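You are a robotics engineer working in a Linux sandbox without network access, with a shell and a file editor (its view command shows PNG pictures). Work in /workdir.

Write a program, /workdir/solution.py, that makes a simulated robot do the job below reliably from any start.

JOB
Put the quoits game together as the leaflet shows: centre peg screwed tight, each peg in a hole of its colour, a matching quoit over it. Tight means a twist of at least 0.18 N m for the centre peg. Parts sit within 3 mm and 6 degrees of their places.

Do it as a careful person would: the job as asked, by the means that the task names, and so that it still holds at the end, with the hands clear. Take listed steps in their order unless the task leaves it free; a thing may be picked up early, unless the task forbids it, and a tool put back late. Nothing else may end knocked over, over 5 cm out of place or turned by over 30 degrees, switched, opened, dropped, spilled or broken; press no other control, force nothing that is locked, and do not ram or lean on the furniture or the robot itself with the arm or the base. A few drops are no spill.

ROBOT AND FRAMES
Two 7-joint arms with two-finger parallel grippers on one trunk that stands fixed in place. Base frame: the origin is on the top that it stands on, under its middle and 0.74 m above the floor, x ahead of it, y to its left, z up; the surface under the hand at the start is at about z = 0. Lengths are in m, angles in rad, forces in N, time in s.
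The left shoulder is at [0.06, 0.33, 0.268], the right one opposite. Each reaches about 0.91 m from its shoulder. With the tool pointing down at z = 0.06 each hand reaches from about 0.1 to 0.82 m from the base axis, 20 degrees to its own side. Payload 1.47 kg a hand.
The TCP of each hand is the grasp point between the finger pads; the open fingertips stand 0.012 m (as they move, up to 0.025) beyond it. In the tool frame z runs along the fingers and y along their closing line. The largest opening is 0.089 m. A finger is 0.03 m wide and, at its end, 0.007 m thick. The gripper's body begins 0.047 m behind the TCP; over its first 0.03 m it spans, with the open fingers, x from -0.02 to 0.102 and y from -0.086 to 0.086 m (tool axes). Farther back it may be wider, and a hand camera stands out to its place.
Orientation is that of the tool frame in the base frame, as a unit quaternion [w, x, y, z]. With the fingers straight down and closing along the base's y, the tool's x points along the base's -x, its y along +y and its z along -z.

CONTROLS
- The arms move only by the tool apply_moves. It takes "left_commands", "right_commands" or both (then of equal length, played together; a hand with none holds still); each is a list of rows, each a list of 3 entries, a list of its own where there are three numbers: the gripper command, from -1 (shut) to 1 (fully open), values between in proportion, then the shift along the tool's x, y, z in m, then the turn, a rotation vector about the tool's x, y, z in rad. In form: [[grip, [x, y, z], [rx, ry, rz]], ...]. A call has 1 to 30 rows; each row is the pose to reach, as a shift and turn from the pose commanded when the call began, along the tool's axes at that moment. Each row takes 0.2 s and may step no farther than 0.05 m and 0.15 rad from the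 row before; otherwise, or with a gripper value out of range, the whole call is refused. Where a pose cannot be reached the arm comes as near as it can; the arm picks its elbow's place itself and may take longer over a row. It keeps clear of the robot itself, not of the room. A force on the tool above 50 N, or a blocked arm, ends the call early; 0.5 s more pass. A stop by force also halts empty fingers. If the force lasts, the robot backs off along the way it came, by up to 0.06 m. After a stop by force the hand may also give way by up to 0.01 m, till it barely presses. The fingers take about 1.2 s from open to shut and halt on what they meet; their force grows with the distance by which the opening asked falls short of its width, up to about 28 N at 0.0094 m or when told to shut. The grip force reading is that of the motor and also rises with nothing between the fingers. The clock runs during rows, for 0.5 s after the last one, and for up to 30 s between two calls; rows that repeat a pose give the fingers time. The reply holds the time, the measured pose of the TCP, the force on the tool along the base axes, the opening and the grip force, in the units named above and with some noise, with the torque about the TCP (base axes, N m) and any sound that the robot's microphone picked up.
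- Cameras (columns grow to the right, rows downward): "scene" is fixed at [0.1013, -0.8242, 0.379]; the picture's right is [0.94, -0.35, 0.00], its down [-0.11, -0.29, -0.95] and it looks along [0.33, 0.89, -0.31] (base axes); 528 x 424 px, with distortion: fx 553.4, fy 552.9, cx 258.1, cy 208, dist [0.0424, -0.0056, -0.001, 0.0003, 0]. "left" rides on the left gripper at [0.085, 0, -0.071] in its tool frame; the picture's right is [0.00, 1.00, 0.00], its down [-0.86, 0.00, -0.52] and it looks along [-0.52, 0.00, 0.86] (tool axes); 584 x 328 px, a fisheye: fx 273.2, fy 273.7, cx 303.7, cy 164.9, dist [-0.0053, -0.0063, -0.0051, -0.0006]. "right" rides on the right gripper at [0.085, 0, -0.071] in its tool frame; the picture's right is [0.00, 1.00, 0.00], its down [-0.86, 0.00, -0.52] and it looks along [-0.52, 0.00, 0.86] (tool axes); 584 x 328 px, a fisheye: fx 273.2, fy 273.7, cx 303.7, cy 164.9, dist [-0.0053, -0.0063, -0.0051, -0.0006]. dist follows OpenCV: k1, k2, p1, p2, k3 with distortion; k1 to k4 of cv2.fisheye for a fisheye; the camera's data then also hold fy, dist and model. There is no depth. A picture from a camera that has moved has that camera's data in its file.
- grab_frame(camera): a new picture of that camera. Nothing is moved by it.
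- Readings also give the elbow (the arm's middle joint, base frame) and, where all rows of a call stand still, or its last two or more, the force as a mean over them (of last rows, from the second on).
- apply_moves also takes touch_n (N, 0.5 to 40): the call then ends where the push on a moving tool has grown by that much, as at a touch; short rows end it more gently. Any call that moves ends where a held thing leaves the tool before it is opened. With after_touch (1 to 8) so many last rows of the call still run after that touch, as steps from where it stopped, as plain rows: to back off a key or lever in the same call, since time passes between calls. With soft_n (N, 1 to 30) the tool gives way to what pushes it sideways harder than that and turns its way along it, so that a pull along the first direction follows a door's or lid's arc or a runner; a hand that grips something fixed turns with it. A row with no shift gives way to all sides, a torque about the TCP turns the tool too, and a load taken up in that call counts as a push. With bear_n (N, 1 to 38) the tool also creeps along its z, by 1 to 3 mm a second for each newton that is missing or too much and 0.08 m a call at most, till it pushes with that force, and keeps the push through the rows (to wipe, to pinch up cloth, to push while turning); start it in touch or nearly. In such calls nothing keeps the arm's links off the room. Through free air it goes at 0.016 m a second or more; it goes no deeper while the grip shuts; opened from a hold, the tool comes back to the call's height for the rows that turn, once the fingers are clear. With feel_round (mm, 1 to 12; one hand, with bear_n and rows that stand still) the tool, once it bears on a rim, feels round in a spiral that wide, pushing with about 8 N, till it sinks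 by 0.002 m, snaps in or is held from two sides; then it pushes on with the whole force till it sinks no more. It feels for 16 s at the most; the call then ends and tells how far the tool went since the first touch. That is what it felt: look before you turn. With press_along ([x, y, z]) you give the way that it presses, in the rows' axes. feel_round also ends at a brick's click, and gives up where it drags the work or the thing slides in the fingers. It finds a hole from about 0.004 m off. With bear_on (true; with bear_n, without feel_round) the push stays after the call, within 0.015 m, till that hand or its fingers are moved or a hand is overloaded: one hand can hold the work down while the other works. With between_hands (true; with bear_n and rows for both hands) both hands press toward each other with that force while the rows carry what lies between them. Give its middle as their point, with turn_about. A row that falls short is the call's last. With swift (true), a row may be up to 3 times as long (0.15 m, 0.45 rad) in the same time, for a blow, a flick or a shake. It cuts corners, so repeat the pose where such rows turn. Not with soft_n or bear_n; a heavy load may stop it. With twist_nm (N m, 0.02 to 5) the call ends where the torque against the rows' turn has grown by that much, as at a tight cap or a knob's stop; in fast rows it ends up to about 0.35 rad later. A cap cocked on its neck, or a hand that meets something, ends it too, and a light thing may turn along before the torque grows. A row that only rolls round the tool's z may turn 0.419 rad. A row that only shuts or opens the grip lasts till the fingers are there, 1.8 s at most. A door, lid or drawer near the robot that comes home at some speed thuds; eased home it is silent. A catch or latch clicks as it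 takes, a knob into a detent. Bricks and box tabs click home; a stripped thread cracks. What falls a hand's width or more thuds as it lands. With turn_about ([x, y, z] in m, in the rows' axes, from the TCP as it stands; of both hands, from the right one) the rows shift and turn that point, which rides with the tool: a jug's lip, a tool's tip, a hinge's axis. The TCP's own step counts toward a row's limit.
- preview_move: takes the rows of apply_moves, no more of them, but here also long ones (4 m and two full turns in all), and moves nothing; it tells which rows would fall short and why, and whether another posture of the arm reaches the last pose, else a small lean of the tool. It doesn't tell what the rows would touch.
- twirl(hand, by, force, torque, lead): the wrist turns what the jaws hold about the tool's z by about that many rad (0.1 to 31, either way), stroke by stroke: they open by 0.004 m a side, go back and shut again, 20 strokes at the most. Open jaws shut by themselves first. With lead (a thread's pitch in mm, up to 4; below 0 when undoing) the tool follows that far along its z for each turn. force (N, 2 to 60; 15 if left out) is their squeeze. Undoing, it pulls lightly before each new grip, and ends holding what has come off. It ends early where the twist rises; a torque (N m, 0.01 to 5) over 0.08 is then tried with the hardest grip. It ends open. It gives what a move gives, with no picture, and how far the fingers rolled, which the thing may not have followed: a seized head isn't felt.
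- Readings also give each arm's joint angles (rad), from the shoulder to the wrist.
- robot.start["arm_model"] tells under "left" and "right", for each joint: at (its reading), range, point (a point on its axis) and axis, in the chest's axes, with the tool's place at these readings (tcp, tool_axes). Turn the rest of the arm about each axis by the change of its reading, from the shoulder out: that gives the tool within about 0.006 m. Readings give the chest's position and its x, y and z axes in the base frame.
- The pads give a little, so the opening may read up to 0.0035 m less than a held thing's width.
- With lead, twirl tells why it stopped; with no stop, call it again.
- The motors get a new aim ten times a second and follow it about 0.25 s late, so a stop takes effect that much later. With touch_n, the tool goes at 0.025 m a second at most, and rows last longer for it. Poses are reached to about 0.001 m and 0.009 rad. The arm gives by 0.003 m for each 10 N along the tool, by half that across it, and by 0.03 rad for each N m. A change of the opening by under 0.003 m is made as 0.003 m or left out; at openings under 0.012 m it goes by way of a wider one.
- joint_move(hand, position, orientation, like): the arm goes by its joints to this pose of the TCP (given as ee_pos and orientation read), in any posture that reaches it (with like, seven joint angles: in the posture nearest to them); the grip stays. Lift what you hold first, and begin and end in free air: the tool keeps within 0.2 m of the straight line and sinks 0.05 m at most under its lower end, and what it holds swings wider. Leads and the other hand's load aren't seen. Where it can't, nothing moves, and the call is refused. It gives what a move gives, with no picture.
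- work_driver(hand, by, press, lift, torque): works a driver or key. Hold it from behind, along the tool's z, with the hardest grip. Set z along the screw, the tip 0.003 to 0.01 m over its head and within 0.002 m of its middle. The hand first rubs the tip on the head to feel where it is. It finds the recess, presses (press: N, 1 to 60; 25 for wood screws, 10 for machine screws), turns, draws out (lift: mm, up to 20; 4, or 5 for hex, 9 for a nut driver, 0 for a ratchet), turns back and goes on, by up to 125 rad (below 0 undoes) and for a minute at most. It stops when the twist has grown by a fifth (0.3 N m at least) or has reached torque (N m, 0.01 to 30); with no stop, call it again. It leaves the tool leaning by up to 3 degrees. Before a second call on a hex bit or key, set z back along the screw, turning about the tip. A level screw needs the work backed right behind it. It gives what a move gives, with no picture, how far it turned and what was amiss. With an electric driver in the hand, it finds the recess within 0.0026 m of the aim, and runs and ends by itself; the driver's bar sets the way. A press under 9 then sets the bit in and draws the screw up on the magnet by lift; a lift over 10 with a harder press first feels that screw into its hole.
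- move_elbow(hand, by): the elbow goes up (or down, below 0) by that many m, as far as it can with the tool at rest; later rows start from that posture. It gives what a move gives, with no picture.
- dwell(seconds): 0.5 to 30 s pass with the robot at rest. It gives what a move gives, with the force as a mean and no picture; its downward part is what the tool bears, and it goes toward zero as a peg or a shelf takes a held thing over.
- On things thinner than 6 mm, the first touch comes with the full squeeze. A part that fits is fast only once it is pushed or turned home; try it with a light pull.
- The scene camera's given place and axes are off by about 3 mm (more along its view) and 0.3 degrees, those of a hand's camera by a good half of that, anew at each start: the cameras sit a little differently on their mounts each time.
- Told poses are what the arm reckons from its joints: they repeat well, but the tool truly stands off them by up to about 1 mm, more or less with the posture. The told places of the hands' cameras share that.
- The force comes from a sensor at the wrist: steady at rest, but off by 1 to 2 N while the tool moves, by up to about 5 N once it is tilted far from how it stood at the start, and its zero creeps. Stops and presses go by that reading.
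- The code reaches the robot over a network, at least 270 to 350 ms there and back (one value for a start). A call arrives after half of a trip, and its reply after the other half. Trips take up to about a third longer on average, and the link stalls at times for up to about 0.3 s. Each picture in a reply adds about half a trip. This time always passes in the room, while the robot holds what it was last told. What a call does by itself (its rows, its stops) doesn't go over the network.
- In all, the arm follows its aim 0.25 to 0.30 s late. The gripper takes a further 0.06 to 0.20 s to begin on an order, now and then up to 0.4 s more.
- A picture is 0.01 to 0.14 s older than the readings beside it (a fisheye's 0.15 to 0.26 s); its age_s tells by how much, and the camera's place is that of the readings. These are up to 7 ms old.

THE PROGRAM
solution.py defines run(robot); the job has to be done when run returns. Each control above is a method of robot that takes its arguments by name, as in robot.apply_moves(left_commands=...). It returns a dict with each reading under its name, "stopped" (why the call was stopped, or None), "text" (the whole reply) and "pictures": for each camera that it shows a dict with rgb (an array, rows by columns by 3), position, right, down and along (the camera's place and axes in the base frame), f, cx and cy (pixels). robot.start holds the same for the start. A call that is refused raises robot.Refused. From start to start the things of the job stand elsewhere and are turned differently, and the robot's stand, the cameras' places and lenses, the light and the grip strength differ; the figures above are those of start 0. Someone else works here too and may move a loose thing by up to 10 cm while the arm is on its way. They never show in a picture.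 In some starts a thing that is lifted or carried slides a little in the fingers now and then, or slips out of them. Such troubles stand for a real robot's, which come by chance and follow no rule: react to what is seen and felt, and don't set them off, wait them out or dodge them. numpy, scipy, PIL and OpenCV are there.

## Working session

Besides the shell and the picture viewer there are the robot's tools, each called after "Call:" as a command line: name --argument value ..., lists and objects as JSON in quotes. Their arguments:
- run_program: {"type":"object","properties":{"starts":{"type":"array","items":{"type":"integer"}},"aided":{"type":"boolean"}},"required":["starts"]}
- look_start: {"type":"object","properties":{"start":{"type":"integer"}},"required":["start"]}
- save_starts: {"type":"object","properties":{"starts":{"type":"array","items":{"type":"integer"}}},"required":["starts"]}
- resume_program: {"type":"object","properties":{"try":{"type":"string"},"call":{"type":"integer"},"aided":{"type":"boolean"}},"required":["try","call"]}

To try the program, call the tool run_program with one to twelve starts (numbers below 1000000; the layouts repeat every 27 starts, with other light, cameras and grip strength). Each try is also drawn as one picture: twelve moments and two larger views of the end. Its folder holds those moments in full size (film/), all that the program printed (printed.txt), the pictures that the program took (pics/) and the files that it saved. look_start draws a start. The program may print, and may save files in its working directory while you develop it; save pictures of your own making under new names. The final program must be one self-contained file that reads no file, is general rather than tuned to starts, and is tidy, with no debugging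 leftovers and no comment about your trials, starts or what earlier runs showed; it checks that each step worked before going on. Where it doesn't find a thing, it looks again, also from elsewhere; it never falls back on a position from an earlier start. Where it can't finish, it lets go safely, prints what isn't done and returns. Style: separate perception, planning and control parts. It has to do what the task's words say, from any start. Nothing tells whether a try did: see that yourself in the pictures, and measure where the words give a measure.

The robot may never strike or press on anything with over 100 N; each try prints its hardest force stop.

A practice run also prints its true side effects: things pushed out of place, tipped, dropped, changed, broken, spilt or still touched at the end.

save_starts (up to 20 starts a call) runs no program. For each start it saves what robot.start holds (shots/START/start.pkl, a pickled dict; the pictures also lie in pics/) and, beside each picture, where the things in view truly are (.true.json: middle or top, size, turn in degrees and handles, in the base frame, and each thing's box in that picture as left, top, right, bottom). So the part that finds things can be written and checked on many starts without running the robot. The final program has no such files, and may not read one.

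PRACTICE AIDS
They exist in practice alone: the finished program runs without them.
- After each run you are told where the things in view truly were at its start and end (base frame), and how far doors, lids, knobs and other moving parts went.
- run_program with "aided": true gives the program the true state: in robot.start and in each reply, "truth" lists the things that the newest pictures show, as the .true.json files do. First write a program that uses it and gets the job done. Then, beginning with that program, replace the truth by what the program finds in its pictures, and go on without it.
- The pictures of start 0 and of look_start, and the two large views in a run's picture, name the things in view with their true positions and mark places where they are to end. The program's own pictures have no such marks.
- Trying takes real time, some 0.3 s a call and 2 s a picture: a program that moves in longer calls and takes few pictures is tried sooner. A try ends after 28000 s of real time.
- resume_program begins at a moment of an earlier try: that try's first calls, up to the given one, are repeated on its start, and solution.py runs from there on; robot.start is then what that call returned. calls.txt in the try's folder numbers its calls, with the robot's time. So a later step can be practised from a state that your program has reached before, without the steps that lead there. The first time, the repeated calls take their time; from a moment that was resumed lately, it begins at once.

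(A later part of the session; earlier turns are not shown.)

```bash
cd /workdir; sed -n '117,150p;238,262p' runs/019_start55/diag.txt | cut -c1-150; for f in runs/01[689]_start*/diag.txt; do awk -v f=$f '/TAKE/{w=($0~/bar/); t=$0; sub(/.*TAKE /,"",t); sub(/cost.*tilt/,"",t); sub(/ q .*/,"",t); n=0} w&&/in hand/&&n==0{n=1; r=$0; sub(/.*rot \[[^,]*, /,"",r); sub(/,.*/,"",r); if (r+0>2||r+0<-2) print substr(f,6,11),t,r}' $f; done; grep -h "TAKE.*bar" runs/01[689]_start*/diag.txt | sed 's/.*TAKE \([a-z]*\) bar.*tilt \([0-9]*\).*/\1 \2/' | sort | uniq -c
```

```text
[ 292 p42 c162] TAKE upper bar left cost 2.0 at [0.376 0.775 0.01 ] tilt 0 q [-1.   0.3 -0.   2.   0.   0.9 -0.7]
[ 299 p43 c166]   track ub[-1.1,0.6,0.0]y-0.1
[ 311 p43 c170]   took True 0.0451 25.3
[ 311 p43 c170]  BRING [[0.481, 0.574]]
[ 314 p44 c173]   in hand 0.92 d [-0.7, -0.5, -0.0] rot [-0.1, -0.4, 0.2] origin moved [-0.9, -0.3, 0.3] [-1.6,1.4,-0.9]y0.3
[ 314 p44 c173]   track lb[-0.5,0.7,0.0]y-0.3
[ 314 p44 c173]   seat True [-0.5,0.7,0.0]y-0.3 [480.5, 573.7]
[ 317 p44 c174]   q [-0.6  0.1  0.   2.2  0.   0.8 -1.2]
[ 321 p45 c176]   in hand 0.95 d [0.6, -0.2, 0.0] rot [-0.1, 0.0, 0.1] origin moved [0.6, -0.1, -0.0] [-0.9,1.5,-0.1]y-0.2
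[ 321 p45 c176]   seat True [-0.2,0.9,0.0]y-0.3 [480.8, 573.9]
[ 326 p45 c178]    touch True [-0.4, -0.3, 18.4] F [-0.3, -0.1, -0.7]
[ 326 p46 c179]   in hand 0.95 d [0.2, -0.1, 0.0] rot [-0.0, 0.1, -0.1] origin moved [0.3, -0.2, -0.1] [0.6,-0.0,2.0]y-0.5
[ 326 p46 c179]   seat True [-0.4,0.6,-0.0]y-0.3 [480.6, 573.6]
[ 326 p46 c179]    miss aim [0.0, 0.0] at [0.9, -0.6]
[ 332 p46 c183]    touch True [-0.1, -0.6, 21.2] F [0.0, 0.2, -0.6]
[ 332 p47 c184]   in hand 0.97 d [-0.1, -0.2, -0.0] rot [-0.0, -0.1, -0.0] origin moved [-0.1, -0.3, 0.1] [0.8,0.2,2.7]y0.0
[ 332 p47 c184]   seat True [-0.6,1.1,0.0]y-0.3 [480.4, 574.1]
[ 332 p47 c184]    miss aim [0.0, 0.0] at [0.3, -0.9]
[ 336 p47 c186]    touch True [0.2, 0.3, 21.9] F [0.1, 0.2, -0.2]
[ 336 p48 c187]   in hand 0.98 d [-0.2, 0.4, -0.0] rot [-0.2, -0.4, -0.0] origin moved [-0.3, 0.5, 0.3] [0.2,0.1,2.7]y-0.3
[ 336 p48 c187]   seat True [-1.5,1.3,-0.0]y-0.3 [479.5, 574.3]
[ 336 p48 c187]    miss aim [0.0, 0.0] at [0.6, -0.2]
[ 340 p48 c189]    touch True [0.3, 0.1, 21.9] F [0.2, 0.0, -0.6]
[ 340 p49 c190]   in hand 0.95 d [0.3, -0.1, 0.0] rot [0.2, -0.5, -0.1] origin moved [0.1, -0.2, 0.4] [-0.1,0.8,2.5]y-0.3t0/0.6
[ 340 p49 c190]   seat True [-1.0,1.0,0.0]y-0.3 [479.0, 575.0]
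[ 340 p49 c190]    miss aim [-0.2, 0.2] at [0.8, -0.2]
[ 345 p50 c192]   in hand 0.91 d [0.1, -0.5, 0.0] rot [0.1, 0.1, 0.0] origin moved [0.1, -0.5, -0.1] [0.2,0.3,2.5]y-0.3
[ 351 p51 c195]   in hand 0.95 d [-0.1, 0.2, -0.0] rot [-0.1, -0.1, -0.0] origin moved [-0.1, 0.2, 0.1] [-0.1,0.6,2.6]y-0.3
[ 351 p51 c195]   seat True [-0.9,1.0,0.0]y-0.3 [479.1, 575.0]
[ 357 p51 c199]    touch True [0.2, -0.2, 23.2] F [0.1, -0.1, -0.9]
[ 357 p52 c200]   in hand 0.95 d [-0.0, 0.1, -0.0] rot [0.1, 0.1, 0.0] origin moved [-0.0, 0.1, -0.1] [-0.3,1.0,2.4]y-0.3
[ 357 p52 c200]   seat True [-0.4,1.2,0.0]y-0.2 [478.6, 575.2]
[ 357 p52 c200]    miss aim [-0.2, 0.2] at [0.1, -0.2]
[ 363 p52 c204]    touch True [0.1, 0.2, 22.6] F [0.2, -0.1, -0.5]
[ 542 p79 c310]  BRING [[0.466, 0.58]]
[ 547 p80 c313]   in hand 0.90 d [0.2, -0.2, -0.0] rot [-0.3, -0.3, 0.3] origin moved [0.1, 0.1, 0.3] [1.2,-0.5,0.2]y-0.5t1/0.7
[ 547 p80 c313]   track lb[-0.1,0.1,0.0]y-0.4
[ 547 p80 c313]   seat True [-0.1,0.1,0.0]y-0.4 [476.9, 576.1]
[ 549 p80 c314]   q [-0.4  0.2 -0.   2.   0.   0.9  2.2]
[ 554 p81 c316]   in hand 0.93 d [0.0, 0.2, -0.0] rot [-0.1, 0.1, -0.1] origin moved [0.1, 0.1, -0.1] [0.9,-0.4,-0.3]y-0.3t1/0.4
[ 554 p81 c316]   seat True [0.5,0.1,0.0]y-0.4 [477.5, 576.1]
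[ 558 p81 c318]    touch True [0.0, 0.0, 17.9] F [0.1, 0.1, -1.3]
[ 573 p81 c327]    press False [0.2, -0.0, 6.1]
[ 578 p82 c329]   in hand 0.80 d [-1.6, 0.1, -0.0] rot [0.2, 4.2, -0.2] origin moved [0.1, -0.2, -3.3] [0.6,-0.5,-0.6]y0.4t4/4.0
[ 584 p83 c332]   in hand 0.88 d [-0.5, 0.1, 0.0] rot [-0.2, 0.0, -0.0] origin moved [-0.5, 0.2, 0.0] [1.7,-0.9,-0.9]y-0.3
[ 584 p83 c332]   seat True [0.7,-0.6,-0.0]y0.1 [477.7, 575.4]
[ 588 p83 c334]    touch True [-0.0, 0.6, 18.3] F [0.4, 0.3, -0.8]
[ 588 p84 c335]   in hand 0.85 d [-0.1, -0.3, 0.0] rot [0.0, 0.1, 0.1] origin moved [-0.0, -0.2, -0.1] [0.4,-0.6,1.0]y0.2
[ 588 p84 c335]   seat True [1.3,-0.4,0.0]y0.4 [477.3, 575.6]
[ 588 p84 c335]    miss aim [0.0, 0.0] at [-0.9, 0.8]
[ 593 p84 c337]    touch True [-0.0, -0.4, 18.7] F [0.3, 0.0, -0.9]
[ 593 p85 c338]   in hand 0.92 d [0.6, 0.4, -0.0] rot [0.1, 0.3, -0.1] origin moved [0.7, 0.3, -0.3] [-1.0,0.5,4.3]y0.3t1/0.9
[ 593 p85 c338]   seat True [1.6,-0.5,0.0]y0.4 [477.6, 575.5]
[ 593 p85 c338]    miss aim [0.0, 0.0] at [-1.7, 1.0]
[ 600 p85 c342]    touch True [0.3, 0.6, 20.2] F [0.1, 0.2, -0.5]
[ 600 p86 c343]   in hand 0.97 d [0.5, 0.0, -0.0] rot [0.0, 0.5, -0.1] origin moved [0.7, -0.0, -0.5] [-2.2,1.8,4.9]y0.4t1/0.9
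[ 600 p86 c343]   seat True [1.4,0.1,0.0]y0.3 [479.4, 575.1]
[ 600 p86 c343]    miss aim [0.0, 0.0] at [-2.7, 1.7]
[ 604 p86 c345]    touch True [-0.1, -0.2, 22.8] F [0.2, 0.3, -1.1]
016_start28 upper bar left  22 17.2
016_start32 lower bar left  0 -4.7
016_start37 lower bar right  0 -4.0
016_start40 lower bar left  22 -4.1
016_start40 upper bar left  22 2.8
018_start36 upper bar left  22 -4.5
018_start47 upper bar left  0 -2.3
018_start47 upper bar left  40 -4.1
018_start48 upper bar right  0 22.4
018_start50 lower bar left  22 -2.1
019_start55 upper bar left  22 -26.3
     38 lower 0
     11 lower 22
      1 lower 40
     26 upper 0
     20 upper 22
      6 upper 40
```

```bash
cd /workdir; wc -l src/*.py; cat src/60_plan.py
```

```text
   104 src/00_head.py
   170 src/10_arm.py
   200 src/20_parts.py
   151 src/30_view.py
   170 src/40_search.py
   242 src/50_edges.py
   230 src/55_scene.py
   449 src/60_plan.py
   143 src/70_site.py
   132 src/80_body.py
   378 src/85_work.py
   212 src/90_job.py
  2581 total
# =============================================================================
# PLANNING
# =============================================================================

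# ---- Grips ------------------------------------------------------------------

WIDTH = {"bar": BAR[1], "quoit": 2 * QUOIT_TUBE, "peg": 2 * PEG_RADIUS, "centre peg": 2 * CENTRE_RADIUS}
OPENING = {"bar": 0.066, "quoit": 0.032, "peg": 0.038, "centre peg": 0.046}
RELEASE = {"bar": 0.058, "quoit": 0.021, "peg": 0.032, "centre peg": 0.04}
PALM = 0.047  # how far behind the TCP the gripper's body begins
LIFT = 0.105
STROKE = 4.4  # how far the wrist turns the centre peg at a time
NO_BALLS = np.zeros((0, 4))


def opening_for(part):
    return RELEASE[part.kind] if on_the_cross(part) else OPENING[part.kind]


def holds(part, gap):
    """Whether shut fingers at this opening have the part between them; the pads give a little."""
    return -0.0045 < gap - WIDTH[part.kind] < (0.0065 if part.kind == "quoit" else 0.003)


def centred(part, planned, tool):
    """The grip once the shutting fingers have centred and squared the part."""
    error = inverse(tool) @ nearest_same(part, part.pose, tool @ planned) @ inverse(planned)
    return shift(error[0, 3], 0, error[2, 3]) @ turn(y=rotvec(error)[1]) @ planned


def resting_pose(part):
    """The pose into which a part settles when it is let go of."""
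    x, y, z = part.pose[:3, 3]
    if part.lying:
        return lying_pose(part, *part.middle[:2], np.arctan2(part.pose[1, 2], part.pose[0, 2]))
    levels = {"bar": [0.0], "peg": [0.0, BAR[2] - TENON_LENGTH]}.get(part.kind, [0.0, BAR[2]])
    return flat_pose(x, y, heading(part.pose), min(levels, key=lambda level: abs(level - z)))


def low_grip(part, pose, point, yaw, degrees):
    """Fingers on a part that lies on the table, their lowest corner just clear of it."""
    pitch, tip = np.radians(degrees), finger_reach(WIDTH[part.kind])
    axes = tool_down(yaw, pitch)
    x, y, _ = point - carry(axes, [-0.016 * np.clip(degrees / 45, -1, 1), 0, tip])
    return inverse(shift(x, y, 0.002 + tip * np.cos(pitch) + 0.016 * abs(np.sin(pitch))) @ axes) @ pose


def wall_radius(degrees):
    """From a held quoit's middle to that of the fingers; the more upright the inner pad, the longer the chord it spans."""
    return QUOIT_RADIUS - 0.0022 + 0.0012 * ramp(abs(degrees), 0, 45)


def grips_of(part):
    """Ways to hold a part, as (cost, the part's pose in the tool frame), the cheapest first."""
    if part.kind == "bar":  # beside the middle, which has to stay free for the other bar
        grips = [(far + facing + tilt, low_grip(part, shift(), np.array([x, 0, 0]), yaw, degrees))
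                 for x, far in ((-0.045, 0), (-0.07, 1.5)) for yaw, facing in ((0, 0), (np.pi, 0.6))
                 for degrees, tilt in ((0, 0), (22, 0.4), (-22, 0.8), (40, 1.2))]
    elif part.kind == "quoit":  # by its wall, tilted so that the hand passes beside the peg
        grips = [(cost, low_grip(part, shift(), np.array([0, side * wall_radius(degrees), 0]), 0, degrees))
                 for degrees, cost in ((50, 0), (58, 0.6), (35, 0.8), (0, 0.9), (20, 1.0), (-22, 1.4)) for side in (1, -1)]
    elif part.lying:  # from the head's side, so that it can be stood up
        pose = lying_pose(part)
        grips = [(cost, low_grip(part, pose, carry(pose, [0, 0, 0.64 * part.rod[1]]), yaw, degrees))
                 for yaw, degrees, cost in ((np.pi, 45, 0), (np.pi, 55, 0.3), (np.pi, 35, 0.6),
                                            (np.pi, 0, 1), (0, 0, 1), (0, 35, 1.5))]
    else:
        grips = [(cost, inverse(shift(z=0.07) @ tool_down(0, np.radians(degrees)) @ shift(z=-0.007)))
                 for degrees, cost in ((0, 0), (18, 0.7), (-18, 1.0), (36, 1.6), (-36, 2.2))]
    return sorted(grips, key=lambda grip: grip[0])


def shows_fit(part, grip):
    """Whether the camera looks steeply enough on the upper bar's hole to bring it over the stud."""
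    return part.name != "upper bar" or unit(carry(inverse(grip), EYE) - BAR[2] * UP)[2] > 0.48


def same_poses(part, pose):
    """The poses in which a part looks the same as in this one."""
    count = 2 if part.kind == "bar" else 1 if part.at(pose).lying else 24
    return pose @ flat_poses([[0, 0]], np.arange(count) * 2 * np.pi / count)


class HoleSearch:
    """The odds on where a hole is, round its measured place, after the touches that missed it."""

    def __init__(self):
        steps = np.linspace(-0.003, 0.003, 31)
        self.offsets = lattice(steps, steps, [0])[:, :2].reshape(31, 31, 2)
        self.odds = (1 + np.sum(self.offsets ** 2, axis=-1) / 0.0009 ** 2) ** -2

    def missed(self, offset):
        self.odds *= 0.15 + 0.85 * ramp(np.linalg.norm(self.offsets - offset, axis=-1), 0.0003, 0.0007)

    def best(self):
        return self.offsets.reshape(-1, 2)[np.argmax(ndimage.gaussian_filter(self.odds, 2.0))]


def gap_between(centres, radii, others, other_radii):
    """Least gap between each of a stack of sphere sets and another set, or the same stack of sets."""
    squares = (np.sum(centres ** 2, axis=-1)[..., None] + np.sum(others ** 2, axis=-1)[..., None, :]
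               - 2 * centres @ np.swapaxes(others, -1, -2))
    return np.min(np.sqrt(np.maximum(squares, 0)) - radii[:, None] - other_radii, axis=(-2, -1))


# ---- Postures and paths -----------------------------------------------------

PARK_SHAPES = ((-0.45, 0, 1.25, 0, 2.1, 0), (0.2, 0, 0.75, 0, 1.5, 0), (-0.3, 0, 1.8, 0, 1.6, 0))  # joints 2 to 7
LEVERS = np.array([0.8, 0.8, 0.5, 0.6, 0.3, 0.35, 0.2])  # how far the arm may move for each radian of a joint
AT_REST = 0.15  # an arm whose joints are this close to a rest, in all, stays as it is


class Space:
    """The room that one arm has: solids, spheres of the other arm, the table and the arm itself."""
    LINK_MARGIN = 0.01

    def __init__(self, arm, solids, spheres):
        self.arm, self.solids, self.spheres = arm, solids, spheres
        self.bounds = [np.abs(s.pose[:3, :3]) @ s.half + s.rounding for s in solids]

    def room_for(self, centres, radii):
        room = np.full(len(centres), 0.05)
        low, high = (centres - radii[:, None]).min(axis=1), (centres + radii[:, None]).max(axis=1)
        for solid, bound in zip(self.solids, self.bounds):
            near = np.all((low - 0.05 < solid.pose[:3, 3] + bound) & (high + 0.05 > solid.pose[:3, 3] - bound), axis=1)
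            if near.any():
                room[near] = np.minimum(room[near], np.min(solid.distance(centres[near]) - radii, axis=1))
        return np.minimum(room, gap_between(centres, radii, self.spheres[:, :3], self.spheres[:, 3]))

    def hand_room(self, poses, tool_balls):
        """Clearance of the hand alone; its fingertips may come down to the table."""
        centres = tool_balls[:, :3] @ poses[:, :3, :3].transpose(0, 2, 1) + poses[:, None, :3, 3]
        floor = np.min(centres[..., 2] - 1.15 * tool_balls[:, 3], axis=1) + 0.0005
        own = self.arm.link_balls[self.arm.ball_link == 0]
        room = np.minimum(self.room_for(centres, tool_balls[:, 3]), gap_between(centres, tool_balls[:, 3], own[:, :3], own[:, 3]))
        return np.minimum(room, np.where(floor > 0, floor + 0.012, floor))

    def arm_room(self, postures, tool_balls):
        """Clearance of the links from everything, and of the hand from the links."""
        centres, radii = self.arm.spheres(postures, tool_balls)
        link = np.r_[self.arm.ball_link, np.full(len(tool_balls), 7)]
        moving, outer, inner = (link > 1) & (link < 7), link > 4, link < 3
        own = gap_between(centres[:, outer], radii[outer], centres[:, inner], radii[inner])
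        floor = np.min(centres[:, moving, 2] - radii[moving], axis=1)
        return np.min([own, floor, self.room_for(centres[:, moving], radii[moving])], axis=0) - self.LINK_MARGIN

    def room(self, postures, tool_balls):
        postures = np.atleast_2d(postures)
        return np.minimum(self.arm_room(postures, tool_balls), self.hand_room(self.arm.tool(postures), tool_balls))


class CarryingSpace(Space):
    """A space in which the hand also keeps low and over the open table, where a thing that slips can be picked up."""

    def __init__(self, space, table):
        super().__init__(space.arm, space.solids, space.spheres)
        self.table = table

    def room(self, postures, tool_balls):
        points = self.arm.tool(postures)[:, :3, 3]
        return np.min([super().room(postures, tool_balls), self.table.openness(points, 0.08), 0.32 - points[:, 2]], axis=0)


def awkwardness(arm, postures):
    """Cost of postures: a swung elbow, a flipped or straight wrist, a stretched arm, joints near their stops."""
    _, _, twist, elbow, wrist, bend, roll = postures.T
    to_stop = np.minimum(postures - arm.limits[:, 0], arm.limits[:, 1] - postures)
    return (0.7 * twist ** 2 + 0.2 * wrist ** 2 + 0.04 * roll ** 2 + 1.5 * (bend < 0) + 2 * ramp(elbow, 1.2, 0.55)
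            + 2 * ramp(np.abs(bend), 0.45, 0.1) + np.sum(ramp(to_stop, 0.45, 0.1), axis=1))


def waypoints(arm, ends, random, count):
    """Postures to try on the way between two others: these two raised or drawn in, then ever more unlike ones."""
    poses = arm.tool(ends)
    for rise, draw in ((0.05, 0), (0.12, 0), (0.05, 0.3), (0.22, 0)):
        moved = poses.copy()
        moved[:, :3, 3] += rise * UP + draw * (arm.shoulder - poses[:, :3, 3]) * [1, 1, 0]
        postures, missing = arm.follow(ends, moved)
        yield from postures[missing < 0.02]
    for spread in np.linspace(0.5, 2.0, count):
        posture = ends[0] + random.uniform(-0.1, 1.1) * (ends[1] - ends[0])
        posture += spread * random.normal([0, -0.25, 0, -0.1, 0, 0.2, 0], [0.3, 0.35, 0.15, 0.4, 0.3, 0.4, 0.5])
        if random.uniform(0.6, 2.4) < spread:
            posture[1:6] = random.normal([-0.5, 0, 1.6, 0, 1.5], [0.3, 0.3, 0.6, 0.6, 0.5])
        yield posture


def find_path(space, start, goal, tool_balls, random, tries):
    """Postures between which the arm can go straight, in its joints, from start to goal.

    Trees of free routes grow from both ends until they meet. Close to the ends less clearance will do.
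    """
    arm, ends = space.arm, np.array([start, goal])
    end_room = np.minimum(space.room(ends, tool_balls) - 0.002, 0.02)
    end_balls = arm.spheres(ends, tool_balls)[0]

    def advance(a, b):
        """How far the straight way is free, as a share."""
        count = int(np.abs(b - a) @ LEVERS / 0.025) + 2
        for first in range(0, count, 20):
            postures = np.linspace(a, b, count)[first:first + 20]
            from_ends = np.linalg.norm(arm.spheres(postures, tool_balls)[0][:, None] - end_balls, axis=-1).max(axis=-1)
            needed = np.minimum(np.min(end_room + 0.12 * np.maximum(from_ends - 0.03, 0), axis=1), 0.02)
            blocked = np.flatnonzero(space.room(postures, tool_balls) <= needed)
            if len(blocked):
                return max(first + blocked[0] - 3, 0) / count
        return 1.0

    def grow(tree, target):
        route = tree[np.argmin(np.linalg.norm((np.array([route[-1] for route in tree]) - target) * LEVERS, axis=1))]
        share = advance(route[-1], target)
        if share:
            tree.append(route + [route[-1] + share * (target - route[-1])])
        return share

    def straightened(route):
        last = next(k for k in reversed(range(len(route))) if k == 1 or advance(route[0], route[k]) == 1)
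        return [route[last]] + (straightened(route[last:]) if last < len(route) - 1 else [])

    if advance(start, goal) == 1:
        return [goal]
    trees = [[start]], [[goal]]
    for k, target in enumerate(waypoints(arm, ends, random, tries)):
        if arm.within_limits(target) and grow(trees[k % 2], target) and grow(trees[1 - k % 2], trees[k % 2][-1][-1]) == 1:
            return straightened(trees[0][-1] + trees[1][-1][-2::-1])
    return None


def legs_of(arm, start, goal):
    """Splits a joint move so that on each leg the tool stays near its straight line."""
    points = arm.tool(np.linspace(start, goal, 9))[:, :3, 3]
    strays = np.linalg.norm(points - np.linspace(points[0], points[-1], 9), axis=1).max()
    if strays < 0.1 and points[:, 2].min() > min(points[[0, -1], 2]) - 0.025:
        return [goal]
    return legs_of(arm, start, (start + goal) / 2) + legs_of(arm, (start + goal) / 2, goal)


@dataclass
class Reach:
    """A way for a hand to come straight down to a pose."""
    hand: str
    contact: np.ndarray
    lift: float
    posture: np.ndarray  # above the contact pose by `lift`
    trail: np.ndarray  # the postures from there on, of which the other arm has to keep clear
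    tool_balls: np.ndarray
    cost: float
    grip: np.ndarray = None


def other_hand(hand):
    return HANDS[hand == "left"]


def cheapest(reaches):
    return min((reach for reach in reaches if reach), key=lambda reach: reach.cost, default=None)


class Planner:
    """Plans moves among `parts`, from the arms' present `postures`; it keeps both lists by reference."""

    def __init__(self, arms, room, parts, postures):
        self.arms, self.room, self.parts, self.postures = arms, room, parts, postures
        self.fixtures = mast_solids() + room.solids() + [s for arm in arms.values() for s in foot_solids(arm)]
        self.attempt, self.failures = None, []  # the contact pose tried last, and those that went wrong
        self.random = np.random.default_rng(0)
        self.parks = {hand: np.vstack([self.parks_of(hand, shape) for shape in PARK_SHAPES]) for hand in HANDS}

    def parks_of(self, hand, shape):
        """Rests of one shape to which the arm can turn freely from above the table."""
        arm = self.arms[hand]
        parks = np.array([[yaw, *shape] for yaw in np.linspace(-2.8, 2.8, 33)])
        runs, _ = ndimage.label(self.space(hand, []).room(parks, hand_balls(FULL_GAP)) > 0.025)
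        distances = np.linalg.norm(arm.tool(parks)[:, :3, 3] - self.room.table[:3, 3], axis=1)
        return parks[(runs > 0) & (runs == runs[np.argmin(distances + 9 * (runs == 0))])]

    def space(self, hand, parts, other_posture=None):
        """Without a posture, only the column of the other arm counts."""
        other = self.arms[other_hand(hand)]
        if other_posture is None:
            spheres = np.vstack([other.link_balls[other.ball_link == 0], balls(other.shoulder - [[0, 0, 0.06], [0, 0, 0]], 0.07)])
        else:
            centres, radii = other.spheres(other_posture, hand_balls(FULL_GAP))
            spheres = np.c_[centres[0], radii + 0.005]
        return Space(self.arms[hand], self.fixtures + [s for part in parts for s in part.solids()], spheres)

    def avoid_last_attempt(self):
        if self.attempt is not None:
            self.failures.append(self.attempt)
        self.attempt = None

    def others(self, part):
        return [other for other in self.parts if other is not part]

    def parks_beside(self, hand, trail, tool_balls):
        """Rests for the other arm that are clear of these postures, the best first: its present one, if that will do."""
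        other = other_hand(hand)
        arm, parks = self.arms[other], self.parks[other]
        own, own_radii = self.arms[hand].spheres(trail, tool_balls)
        centres, radii = arm.spheres(parks, hand_balls(FULL_GAP))
        gaps = np.min([gap_between(centres, radii, step, own_radii) for step in own], axis=0)
        effort = np.abs(parks - self.postures[other]).sum(axis=1)
        costs = 0.15 * effort - np.abs(arm.tool(parks)[:, 1, 3]) - 0.5 * (effort < AT_REST) + 6 * ramp(gaps, 0.1, 0.02)
        return [parks[k] for k in np.argsort(costs) if gaps[k] > 0.02]

    def reach(self, hand, contacts, costs, gaps, parts, load=NO_BALLS, lifts=(LIFT,), spin=0.0):
        """The cheapest of the contact poses that the hand can come down to, or None.

        `gaps` are the openings that the hand will have there, `load` the spheres of what it takes
        or brings, and `spin` how far it will roll each way about its z.
        """
        arm, space = self.arms[hand], self.space(hand, parts)
        empty = np.vstack([hand_balls(gap) for gap in gaps])
        laden = np.vstack([empty, load])
        costs = np.broadcast_to(costs, len(contacts))
        for failure in self.failures:
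            costs = costs + 1.5 * (np.max(np.abs(contacts - failure) * [1, 1, 1, 10], axis=(1, 2)) < 0.4)
        postures, index = arm.postures(contacts, (0, 0.35, -0.35, 0.75, -0.75, 1.2, -1.2))
        best = None
        for extra, lift in enumerate(lifts if len(index) else ()):
            room = np.full(len(contacts), -1.0)
            alive = np.unique(index)
            room[alive] = space.hand_room(contacts[alive], empty)
            heights = np.linspace(0, lift, int(lift / 0.02) + 1)[1:]
            for height in heights:
                alive = alive[room[alive] > 0.002]
                if len(alive):
                    raised = shift(z=height) @ contacts[alive]
                    room[alive] = np.minimum(room[alive], space.hand_room(raised, laden if height > 0.03 else empty))
            totals = (costs[index] + 0.8 * extra + 2 * ramp(room[index], 0.014, 0.002) + awkwardness(arm, postures)
                      + 0.04 * np.abs(postures - self.postures[hand]).sum(axis=1) + 2 * bool(spin) * np.abs(postures[:, 6]))
            order = [k for k in np.argsort(totals) if room[index[k]] > 0.002]
            if order:
                order = np.array(order)[space.arm_room(postures[order], empty) > 0]
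            for k in order[:12]:
                if best and best.cost <= totals[k]:
                    break
                contact = contacts[index[k]]
                ways = [[shift(z=height) @ contact for height in np.linspace(0, lift, 3)]]
                ways += [[contact @ turn(z=roll) for roll in np.linspace(0, side * spin, 7)] for side in (1, -1) if spin]
                trails = [self.trail(space, postures[k], way, empty) for way in ways]
                if all(trail is not None for trail in trails) and self.parks_beside(hand, np.vstack(trails), laden):
                    tight = ramp(space.arm_room(np.vstack(trails), empty).min(), 0.02, 0)
                    best = cheapest([best, Reach(hand, contact, lift, trails[0][-1], np.vstack(trails), laden, totals[k] + tight)])
        return best

    @staticmethod
    def trail(space, posture, poses, tool_balls):
        """The postures that the arm passes when its rows lead through these poses, if it has room."""
        trail = []
        for pose in poses:
            (reached,), missing = space.arm.follow(posture, pose)
            if missing[0] > 0.001 or (trail and np.abs(reached - posture)[:6].max() > 0.7):
                return None
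            posture = reached
            trail.append(posture)
        trail = np.array(trail)
        fine = space.arm.within_limits(trail).all() and trail[:, 3].min() > 0.55 and space.room(trail, tool_balls).min() > 0
        return trail if fine else None

    def picking(self, hand, part, grip, parts=None):
        reach = self.reach(hand, same_poses(part, part.pose) @ inverse(grip), 0.0, (opening_for(part), WIDTH[part.kind]),
                           self.others(part) if parts is None else parts, moved_balls(grip, part.balls()),
                           (LIFT,) if on_the_cross(part) else (LIFT, 0.06))
        return reach and replace(reach, grip=grip)

    def placing(self, hand, part, grip, goals, parts=None, spin=0.0, lift=LIFT):
        poses = np.concatenate([same_poses(part, goal) for goal in goals])
        reach = self.reach(hand, poses @ inverse(grip), 0.0, (RELEASE[part.kind],),
                           self.others(part) if parts is None else parts, moved_balls(grip, part.balls()), (lift,), spin)
        return reach and replace(reach, grip=grip)

    def turning(self, peg, parts=None):
        """The way to hold the centre peg from above with room for a whole stroke."""
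        return cheapest(self.placing(hand, peg, grips_of(peg)[0][1], [peg.pose], parts, STROKE / 2) for hand in HANDS)

    def transfer(self, part, goals, hands=HANDS, parts=None, fitting=True):
        """The best way to take a part with which the same hand can bring it to one of the goals."""
        best = None
        for cost, grip in grips_of(part):
            for hand in hands if shows_fit(part, grip) or not fitting else ():
                if best and best.cost < cost + (2.0 if part.kind == "quoit" else 0.5):
                    return best
                pick = self.picking(hand, part, grip, parts)
                place = pick and self.placing(hand, part, grip, goals, parts)
                if place:
                    trail = self.whole_trail(pick, place)
                    best = cheapest([best, replace(pick, cost=cost + pick.cost + place.cost, trail=trail)])
        return best

    def whole_trail(self, pick, place):
        """As much of a transfer as the other arm can keep clear of in one rest."""
        both = np.vstack([pick.trail, place.trail])
        for trail in (np.vstack([both, np.linspace(pick.posture, place.posture, 7)]), both):
            if self.parks_beside(pick.hand, trail, pick.tool_balls):
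                return trail
        return pick.trail

    def still_fits(self, reach, contact, part, tool_balls):
        """Whether a reach also serves for a contact pose that a closer look has corrected."""
        change = inverse(reach.contact) @ contact
        if np.linalg.norm(change[:3, 3]) > 0.025 or np.linalg.norm(rotvec(change)) > 0.2:
            return False
        way = np.array([shift(z=height) @ contact for height in np.linspace(0, reach.lift, 6)])
        return self.space(reach.hand, self.others(part)).hand_room(way, tool_balls).min() > 0

    def picking_cost(self, hand, part):
        """What it costs this hand to take the part, with only tall neighbours in the way."""
        tall = [other for other in self.others(part) if other.kind in ("peg", "holder")]
        best = np.inf
        for cost, grip in grips_of(part):
            reach = cost + 0.5 < best and self.picking(hand, part, grip, tall)
            if reach:
                best = min(best, cost + reach.cost)
        return best

    def viewing(self, target, height, avoid=()):
        """A pose from which a hand's camera has a free view of a point, unlike the eyes in `avoid`."""
        poses, costs = [], []
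        for yaw in np.arange(12) * np.pi / 6:
            for pitch, cost in ((0.35, 0), (0.15, 0.6), (0.55, 0.6), (0, 1.3), (0.75, 1.4), (-0.25, 2.2), (1.15, 2.4)):
                for distance in (height, 1.4 * height):
                    poses.append(shift(*target) @ tool_down(yaw, pitch) @ shift(*-(EYE + distance * GAZE)))
                    costs.append(cost + 2 * (distance / height - 1))
        poses, costs = np.array(poses), np.array(costs)
        eyes = poses[:, :3, :3] @ EYE + poses[:, :3, 3]
        sight = eyes[:, None] + np.linspace(0, 0.85, 12)[:, None] * (target - eyes[:, None])
        for eye in avoid:
            costs = costs + 4 * ramp(np.linalg.norm(eyes - eye, axis=1), 0.15, 0.03)
        reaches = []
        for hand in HANDS:
            arm = self.arms[hand]
            columns = arm.link_balls[arm.ball_link < 2]
            free = np.minimum(self.space(hand, []).room_for(sight, np.zeros(12)),
                              gap_between(sight, np.zeros(12), columns[:, :3], columns[:, 3])) > 0.012
            if free.any():
                reaches.append(self.reach(hand, poses[free], costs[free], (FULL_GAP,), self.parts, lifts=(0.0,)))
        return cheapest(reaches)

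    def path(self, hand, goal, gap, load, parts):
        """The legs of a free way to a posture."""
        start, tool_balls = self.postures[hand], np.vstack([hand_balls(gap), load])
        free = self.space(hand, parts, self.postures[other_hand(hand)])
        searches = [(CarryingSpace(free, self.room), 300)] * bool(len(load)) + [(free, 1500)]
        for space, tries in searches if free.room(goal, tool_balls)[0] > -0.003 else ():
            path = find_path(space, start, goal, tool_balls, self.random, tries)
            if path:
                return [leg for a, b in zip([start] + path, path) for leg in legs_of(self.arms[hand], a, b)]
        raise NoWay(f"the {hand} arm finds no free way")
```

```bash
cd /workdir; cat src/85_work.py
```

```text
# ---- Checked steps ----------------------------------------------------------

# Height of a part's own frame while it still stands on what it has to go into, and once it is in.
RIM = {"bar": STUD_TOP - BAR[2] / 2, "centre peg": STUD_TOP, "peg": BAR[2]}
HOME = {"bar": 0.0, "centre peg": BAR[2] + 0.004, "peg": BAR[2] - TENON_LENGTH}
TWIST_WANTED, TWIST_ENOUGH = 0.27, 0.22


class Worker:
    """Looks, takes, carries and fits parts, and checks each of these steps."""

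    def __init__(self, body, scene):
        self.body, self.scene = body, scene
        self.planner = Planner(body.arms, scene.room, scene.parts, body.postures)
        self.hand = body.hands["right"]
        self.grip = self.first_grip = None  # the held part's pose in the tool frame: now, and when it was taken

    # -- Getting there

    def swing(self, hand, posture):
        held, load = self.scene.held, NO_BALLS
        if held:
            held.pose = self.hand.pose @ self.grip
            load = moved_balls(self.grip, held.balls()) if hand is self.hand else NO_BALLS
        parts = self.planner.others(held) if hand is self.hand else self.scene.parts
        for leg in self.planner.path(hand.name, posture, hand.gap, load, parts):
            hand.swing(leg)
            self.check_hold()

    def travel(self, reach):
        """Puts the other arm to rest and brings the hand above the contact pose."""
        hand = self.body.hands[reach.hand]
        self.planner.attempt = reach.contact
        self.make_room(hand, reach.trail, reach.tool_balls)
        self.hand = hand
        try:
            self.swing(hand, reach.posture)
        except NoWay:
            self.make_room(hand, np.vstack([np.linspace(hand.posture, reach.posture, 7), reach.trail]), reach.tool_balls)
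            self.swing(hand, reach.posture)

    def make_room(self, hand, trail, tool_balls):
        """Takes the other arm out of a hand's way; the hand itself gives way for that if it has to."""
        other = self.body.hands[other_hand(hand.name)]
        parks = self.planner.parks_beside(hand.name, trail, tool_balls)
        try:
            self.rest(other, parks)
        except NoWay:
            if not parks:
                raise
            self.rest(hand, self.planner.parks_beside(other.name, np.linspace(other.posture, parks[0], 5), hand_balls(FULL_GAP)))
            self.rest(other, parks)

    def rest(self, hand, parks):
        for park in parks[:9:3]:
            with suppress(NoWay):
                if np.abs(hand.posture - park).sum() > AT_REST:
                    self.swing(hand, park)
                return
        raise NoWay(f"the {hand.name} arm finds no way to a rest")

    def lift_clear(self):
        """Straight up, until the fingers and what they hold are above the pegs."""
        lowest = self.hand.pose[2, 3] - 0.03
        if self.scene.held:
            lowest = min(lowest, moved_balls(self.hand.pose @ self.grip, self.scene.held.balls())[:, 2].min() - 0.01)
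        if lowest < 0.1:
            self.hand.feel_toward(shift(z=min(0.125 - lowest, 0.125)) @ self.hand.pose, 15.0)

    # -- Looking

    def look(self):
        """A view from the working hand; each one also tells a little more about its camera's place."""
        scene, camera = self.scene, self.hand.name
        if scene.held:
            scene.held.pose = self.hand.pose @ self.grip
        view = self.body.view(camera)
        cover = [part for part in scene.parts if part is scene.held or part in scene.built and part.kind != "bar"]
        flat = [part for part in scene.parts if part.kind in ("bar", "quoit") and part not in cover and not on_the_cross(part)]
        self.body.refine_mount(camera, view.without(cover), flat)
        view.pose = view.given @ self.body.mounts[camera]
        return view

    def look_at(self, point, height, avoid=()):
        reach = self.planner.viewing(point, height, avoid=avoid)
        if reach:
            self.travel(reach)
        return reach and self.look()

    def seek(self, views=()):
        """Looks from more and more places until all parts are found."""
        scene, visited = self.scene, []
        first = [] if views else [part.middle * [1, 1, 0] for part in scene.missing]
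        if not views:
            self.body.command("dwell", seconds=2.0)  # what has fallen has to come to rest
        views = list(views) or [self.look()]
        for _ in range(14):
            known = [part for part in scene.parts if part.is_rod or part.kind == "quoit"] if first else []
            hints = scene.take_stock([view.without(known) for view in views]) if visited or not first else []
            if not set(scene.missing) - {scene.holder}:
                return
            for point in first + hints:
                if all(np.linalg.norm(point - other) > 0.1 for other in visited):
                    visited.append(point)
                    view = self.look_at(point, 0.3)
                    if view:
                        views.append(view)
                        break
        raise Trouble("not found: " + ", ".join(part.name for part in scene.missing))

    def sight(self, part, view):
        """Brings a part's pose up to date. If it isn't seen it counts as lost, unless a peg keeps it from straying."""
        if part not in self.scene.track(view, part) and not on_the_cross(part):
            self.scene.lose(part)
            raise Trouble(f"the {part.name} is not where it was seen")

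    def check_hold(self):
        part = self.scene.held
        if part and not holds(part, self.hand.gap):
            part.pose, self.scene.held = self.hand.pose @ self.grip, None
            self.scene.lose(part)
            raise Trouble(f"the {part.name} slipped out of the fingers")

    def measure_grip(self, view):
        """Finds the held part in a picture; returns whether it shows there."""
        tool, part = self.hand.pose, self.scene.held
        if part.kind == "quoit":
            view = view.without([other for other in self.scene.built if other.is_rod])
            support, found = find_quoit_in_hand(view, part, tool, self.hand.reading("grip_force"))
        else:
            support, found = find_in_hand(view, part, tool)
        seen = support > (0.28 if part.kind == "quoit" else 0.4)
        if seen:
            self.grip, part.pose = inverse(tool) @ found.pose, found.pose
        return seen

    def measure_fit(self, seat):
        """Measures the seat close up, and the held part too, unless it is a peg, which doesn't show against its disc."""
        view, part = self.look(), self.scene.held
        if part.kind != "peg":
            self.measure_grip(view)
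        if not self.scene.sees_seat(view, seat):
            raise Trouble(f"the {seat.bar.name} is not seen under the {part.name}")

    def correct_depth(self, height):
        """Takes a touch as the measure of how deep the held part sits in the fingers: it is at this height."""
        tool = self.hand.pose
        self.grip = inverse(tool) @ along_sight(carry(tool, EYE), tool @ self.grip, np.zeros(3), height)

    # -- Taking and letting go

    def take(self, part, reach):
        """Picks a part up. Returns False, with an empty hand, if it has been moved since the plan was made."""
        self.body.hands[reach.hand].set_gap(opening_for(part))
        self.travel(reach)
        hand = self.hand
        self.sight(part, self.look())
        contact = nearest_same(part, part.pose, reach.contact @ reach.grip) @ inverse(reach.grip)
        if not self.planner.still_fits(reach, contact, part, hand_balls(opening_for(part))):
            return False
        hand.move(shift(z=reach.lift) @ contact)
        if hand.feel_toward(contact) and hand.pose[2, 3] > contact[2, 3] + 0.003:
            raise Trouble(f"the fingers met something on their way down to the {part.name}")
        hand.set_gap(0.0)
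        if not holds(part, hand.gap):
            hand.set_gap(opening_for(part))
            hand.rise(reach.lift)
            if part not in self.scene.track(self.look(), part):
                self.scene.lose(part)
            raise Trouble(f"the fingers did not close on the {part.name}")
        self.scene.held = part
        self.grip = self.first_grip = centred(part, reach.grip, hand.pose)
        hand.rise(reach.lift)
        self.check_hold()
        return True

    def let_go(self):
        part, hand = self.scene.held, self.hand
        part.pose, self.scene.held = resting_pose(part.at(hand.pose @ self.grip)), None
        hand.set_gap(RELEASE[part.kind])
        hand.rise(LIFT)

    def aim(self, pose, height=0.0):
        """The tool's pose that brings the held part `height` above a pose like this one."""
        return shift(z=height) @ nearest_same(self.scene.held, pose, self.hand.pose @ self.grip) @ inverse(self.grip)

    def offset(self, pose):
        """Where the held part is, counted from a pose."""
        return (self.hand.pose @ self.grip - pose)[:3, 3]

    def bring(self, seats):
        """Carries the held part to above the handiest of the seats, and returns that seat."""
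        part = self.scene.held
        for _ in range(4):
            reach = self.planner.placing(self.hand.name, part, self.grip, [seat.pose for seat in seats])
            if not reach:
                break
            self.travel(reach)
            seat = min(seats, key=lambda seat: apart(seat.pose, reach.contact @ self.grip))
            view = self.look()
            gripped = self.measure_grip(view)
            self.scene.track(view)
            if seat.bar and not (self.scene.sees_seat(view, seat) and gripped):
                self.planner.avoid_last_attempt()
            elif self.planner.still_fits(reach, self.aim(seat.pose), part, hand_balls(RELEASE[part.kind])):
                self.hand.move(self.aim(seat.pose, LIFT))
                return seat
        raise Trouble(f"the {part.name} cannot be brought to its place")

    def lower_to(self, pose, height):
        """Lowers the held part to above a pose; returns whether it touched something before."""
        touched = self.hand.feel_toward(self.aim(pose, height), 4.0)
        self.check_hold()
        return touched

    def hover(self, pose, height):
        """Brings the held part exactly above a pose; the joints stick a little, so this may take a few moves."""
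        for _ in range(3):
            self.hand.feel_toward(self.aim(pose, height), 6.0, 0.004)
            if np.hypot(*self.offset(pose)[:2]) < 0.0005:
                return

    def touch_down(self, pose, height):
        touched = self.hand.feel_toward(self.aim(pose, height), 2.5, 0.0012)
        self.check_hold()
        return touched

    def set_down(self, pose):
        """Lowers the held part until it rests on the table, and lets go."""
        part = self.scene.held
        if not (self.lower_to(pose, 0.007) or self.touch_down(pose, -0.03)):
            self.give_up_hold()
            raise Trouble(f"the {part.name} was not held as it seemed")
        if self.offset(pose)[2] > (0.03 if part.is_rod else 0.012):
            self.lift_clear()
            self.scene.track(self.look())
            raise Trouble(f"the {part.name} does not come to rest on the table")
        self.grip = inverse(self.hand.pose) @ shift(z=-self.offset(pose)[2]) @ self.hand.pose @ self.grip
        self.let_go()

    def give_up_hold(self):
        """Lowers the held part right where it is until it touches something, and lets go."""
        part = self.scene.held
        self.hand.feel_toward(shift(z=-self.hand.pose[2, 3]) @ self.hand.pose, 4.0)
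        self.let_go()
        self.scene.lose(part)

    # -- Fitting

    def lay_over_peg(self, seat):
        """Lowers the held quoit onto the bar, and lets go once it lies round the peg's axis."""
        seat = replace(seat, local=shift(-0.0004 * np.sign(seat.local[0, 3])) @ seat.local)  # safe from the bar's end
        if self.lower_to(seat.pose, 0.012) and self.offset(seat.pose)[2] > 0.025:
            raise Trouble(f"the {self.scene.held.name} met something on its way down")
        self.measure_fit(seat)
        for _ in range(3):
            self.hover(seat.pose, 0.004)
            if not self.touch_down(seat.pose, -0.008):
                raise Trouble(f"the {self.scene.held.name} found nothing to rest on")
            self.correct_depth(seat.pose[2, 3])
            self.measure_fit(seat)
            if np.hypot(*self.offset(seat.pose)[:2]) < 0.001:
                break
        self.let_go()

    def insert(self, seat):
        """Brings the held part into its seat and lets go. After a few misses it is lifted and measured anew."""
        search = HoleSearch()
        for _ in range(5):
            if self.feel_for_hole(seat, search):
                return self.let_go()
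            self.hand.feel_toward(shift(z=LIFT - self.offset(seat.pose)[2]) @ self.hand.pose, 15.0)
            self.check_hold()
            self.measure_grip(self.look())
            self.hand.move(self.aim(seat.pose, LIFT))
        raise Trouble(f"the {self.scene.held.name} does not go into its place")

    def feel_for_hole(self, seat, search):
        """A few light touches round the hole; returns whether the held part has gone all the way in."""
        kind, level = self.scene.held.kind, seat.pose[2, 3]
        rim, home = RIM[kind] - level, HOME[kind] - level
        if self.lower_to(seat.pose, rim + 0.007):
            if self.offset(seat.pose)[2] > rim + 0.025:
                raise Trouble(f"the {self.scene.held.name} met something on its way down")
            self.correct_depth(RIM[kind])
            return False
        self.measure_fit(seat)
        for _ in range(4):
            target = shift(*search.best()) @ seat.pose
            self.hover(target, rim + 0.003)
            self.touch_down(target, home - 0.004)
            height = self.offset(seat.pose)[2]
            if height < rim - 0.004:
                return self.press_home(seat, home)
            self.correct_depth(RIM[kind] + 0.3 * (height - rim))
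            if height > rim + 0.002:
                break
            self.measure_fit(seat)
            search.missed(self.offset(seat.pose)[:2])
        return False

    def press_home(self, seat, home):
        """Pushes on a part that has entered its hole, and turns it to and fro while it sticks."""
        hand = self.hand
        for yaw in (0.0, 0.02, -0.04, 0.06, -0.08):
            place = (hand.pose @ self.grip)[:3, 3]
            if yaw:
                hand.go(shift(*place) @ turn(z=yaw) @ shift(*-place) @ hand.pose, 0.002)
            hand.feel_toward(shift(z=home - 0.005 - self.offset(seat.pose)[2]) @ hand.pose, 6.0, 0.002)
            self.check_hold()
            if self.offset(seat.pose)[2] < home + 0.003:
                return True
        return False

    def confirm(self, seat, view):
        """Whether the picture shows the seat's part in its place; one that lies beside it counts as loose again."""
        if not self.scene.sees_seat(view, seat):
            return False
        support, found = self.scene.find_seated(view, seat)
        if support > 0.45 and not is_in_place(view, seat, found):
            seat.part.pose, seat.part, seat.refits = resting_pose(found), None, seat.refits + 1
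            raise Trouble(f"the {found.name} does not sit right")
        return support > 0.45

    def screw_tight(self):
        """Turns the centre peg home stroke by stroke. Pressing down keeps the cross from turning along."""
        peg, seat = self.scene.centre, self.scene.seats[2]
        reach = self.planner.turning(peg)
        if not reach:
            raise Trouble("no hand has room to turn the centre peg")
        self.body.hands[reach.hand].set_gap(OPENING[peg.kind])
        self.travel(reach)
        hand = self.hand
        if not {self.scene.lower, self.scene.upper} & set(self.scene.track(self.look(), self.scene.lower)):
            raise Trouble("the cross is not where it was seen")

        def middle():
            return shift(*(seat.pose - reach.contact @ reach.grip)[:3, 3]) @ reach.contact

        def take_hold(roll):
            hand.expect_free(hand.roll(roll - rotvec(inverse(middle()) @ hand.pose)[2], 0.4))
            self.scene.track(self.look(), self.scene.lower)
            hand.feel_toward(middle() @ turn(z=roll))
            hand.set_gap(0.0)
            if not holds(peg, hand.gap):
                hand.set_gap(OPENING[peg.kind])
                raise Trouble("the fingers did not close on the centre peg")

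        def open_up():
            hand.order_gap(RELEASE[peg.kind])
            hand.play(-0.005 * UP, np.zeros(3), 1)
            hand.set_gap(RELEASE[peg.kind])

        hand.move(shift(z=LIFT) @ middle())
        if hand.feel_toward(middle()):
            raise Trouble("the fingers met something on their way down to the centre peg")
        twist = 0.0
        for _ in range(10):
            take_hold(-STROKE / 2)
            stiff = hand.roll(STROKE, 0.25, bear_n=9, twist_nm=0.12)
            open_up()
            if stiff:
                take_hold(0.0)
                twist = self.tighten()
                open_up()
                if twist >= TWIST_ENOUGH:
                    break
        hand.rise(LIFT)
        if twist < TWIST_ENOUGH:
            raise Trouble(f"the centre peg took a twist of only {twist:.2f} N m")

    def tighten(self):
        """Turns on in small steps; returns the highest twist that the peg took."""
        zero, twists = self.hand.reading("moment")[2], []
        while len(twists) < 14 and max(twists, default=0) < TWIST_WANTED:
            self.hand.roll(0.04, 0.025, bear_n=8)
            twists.append(self.hand.reading("moment")[2] - zero)
        return max(twists)
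```

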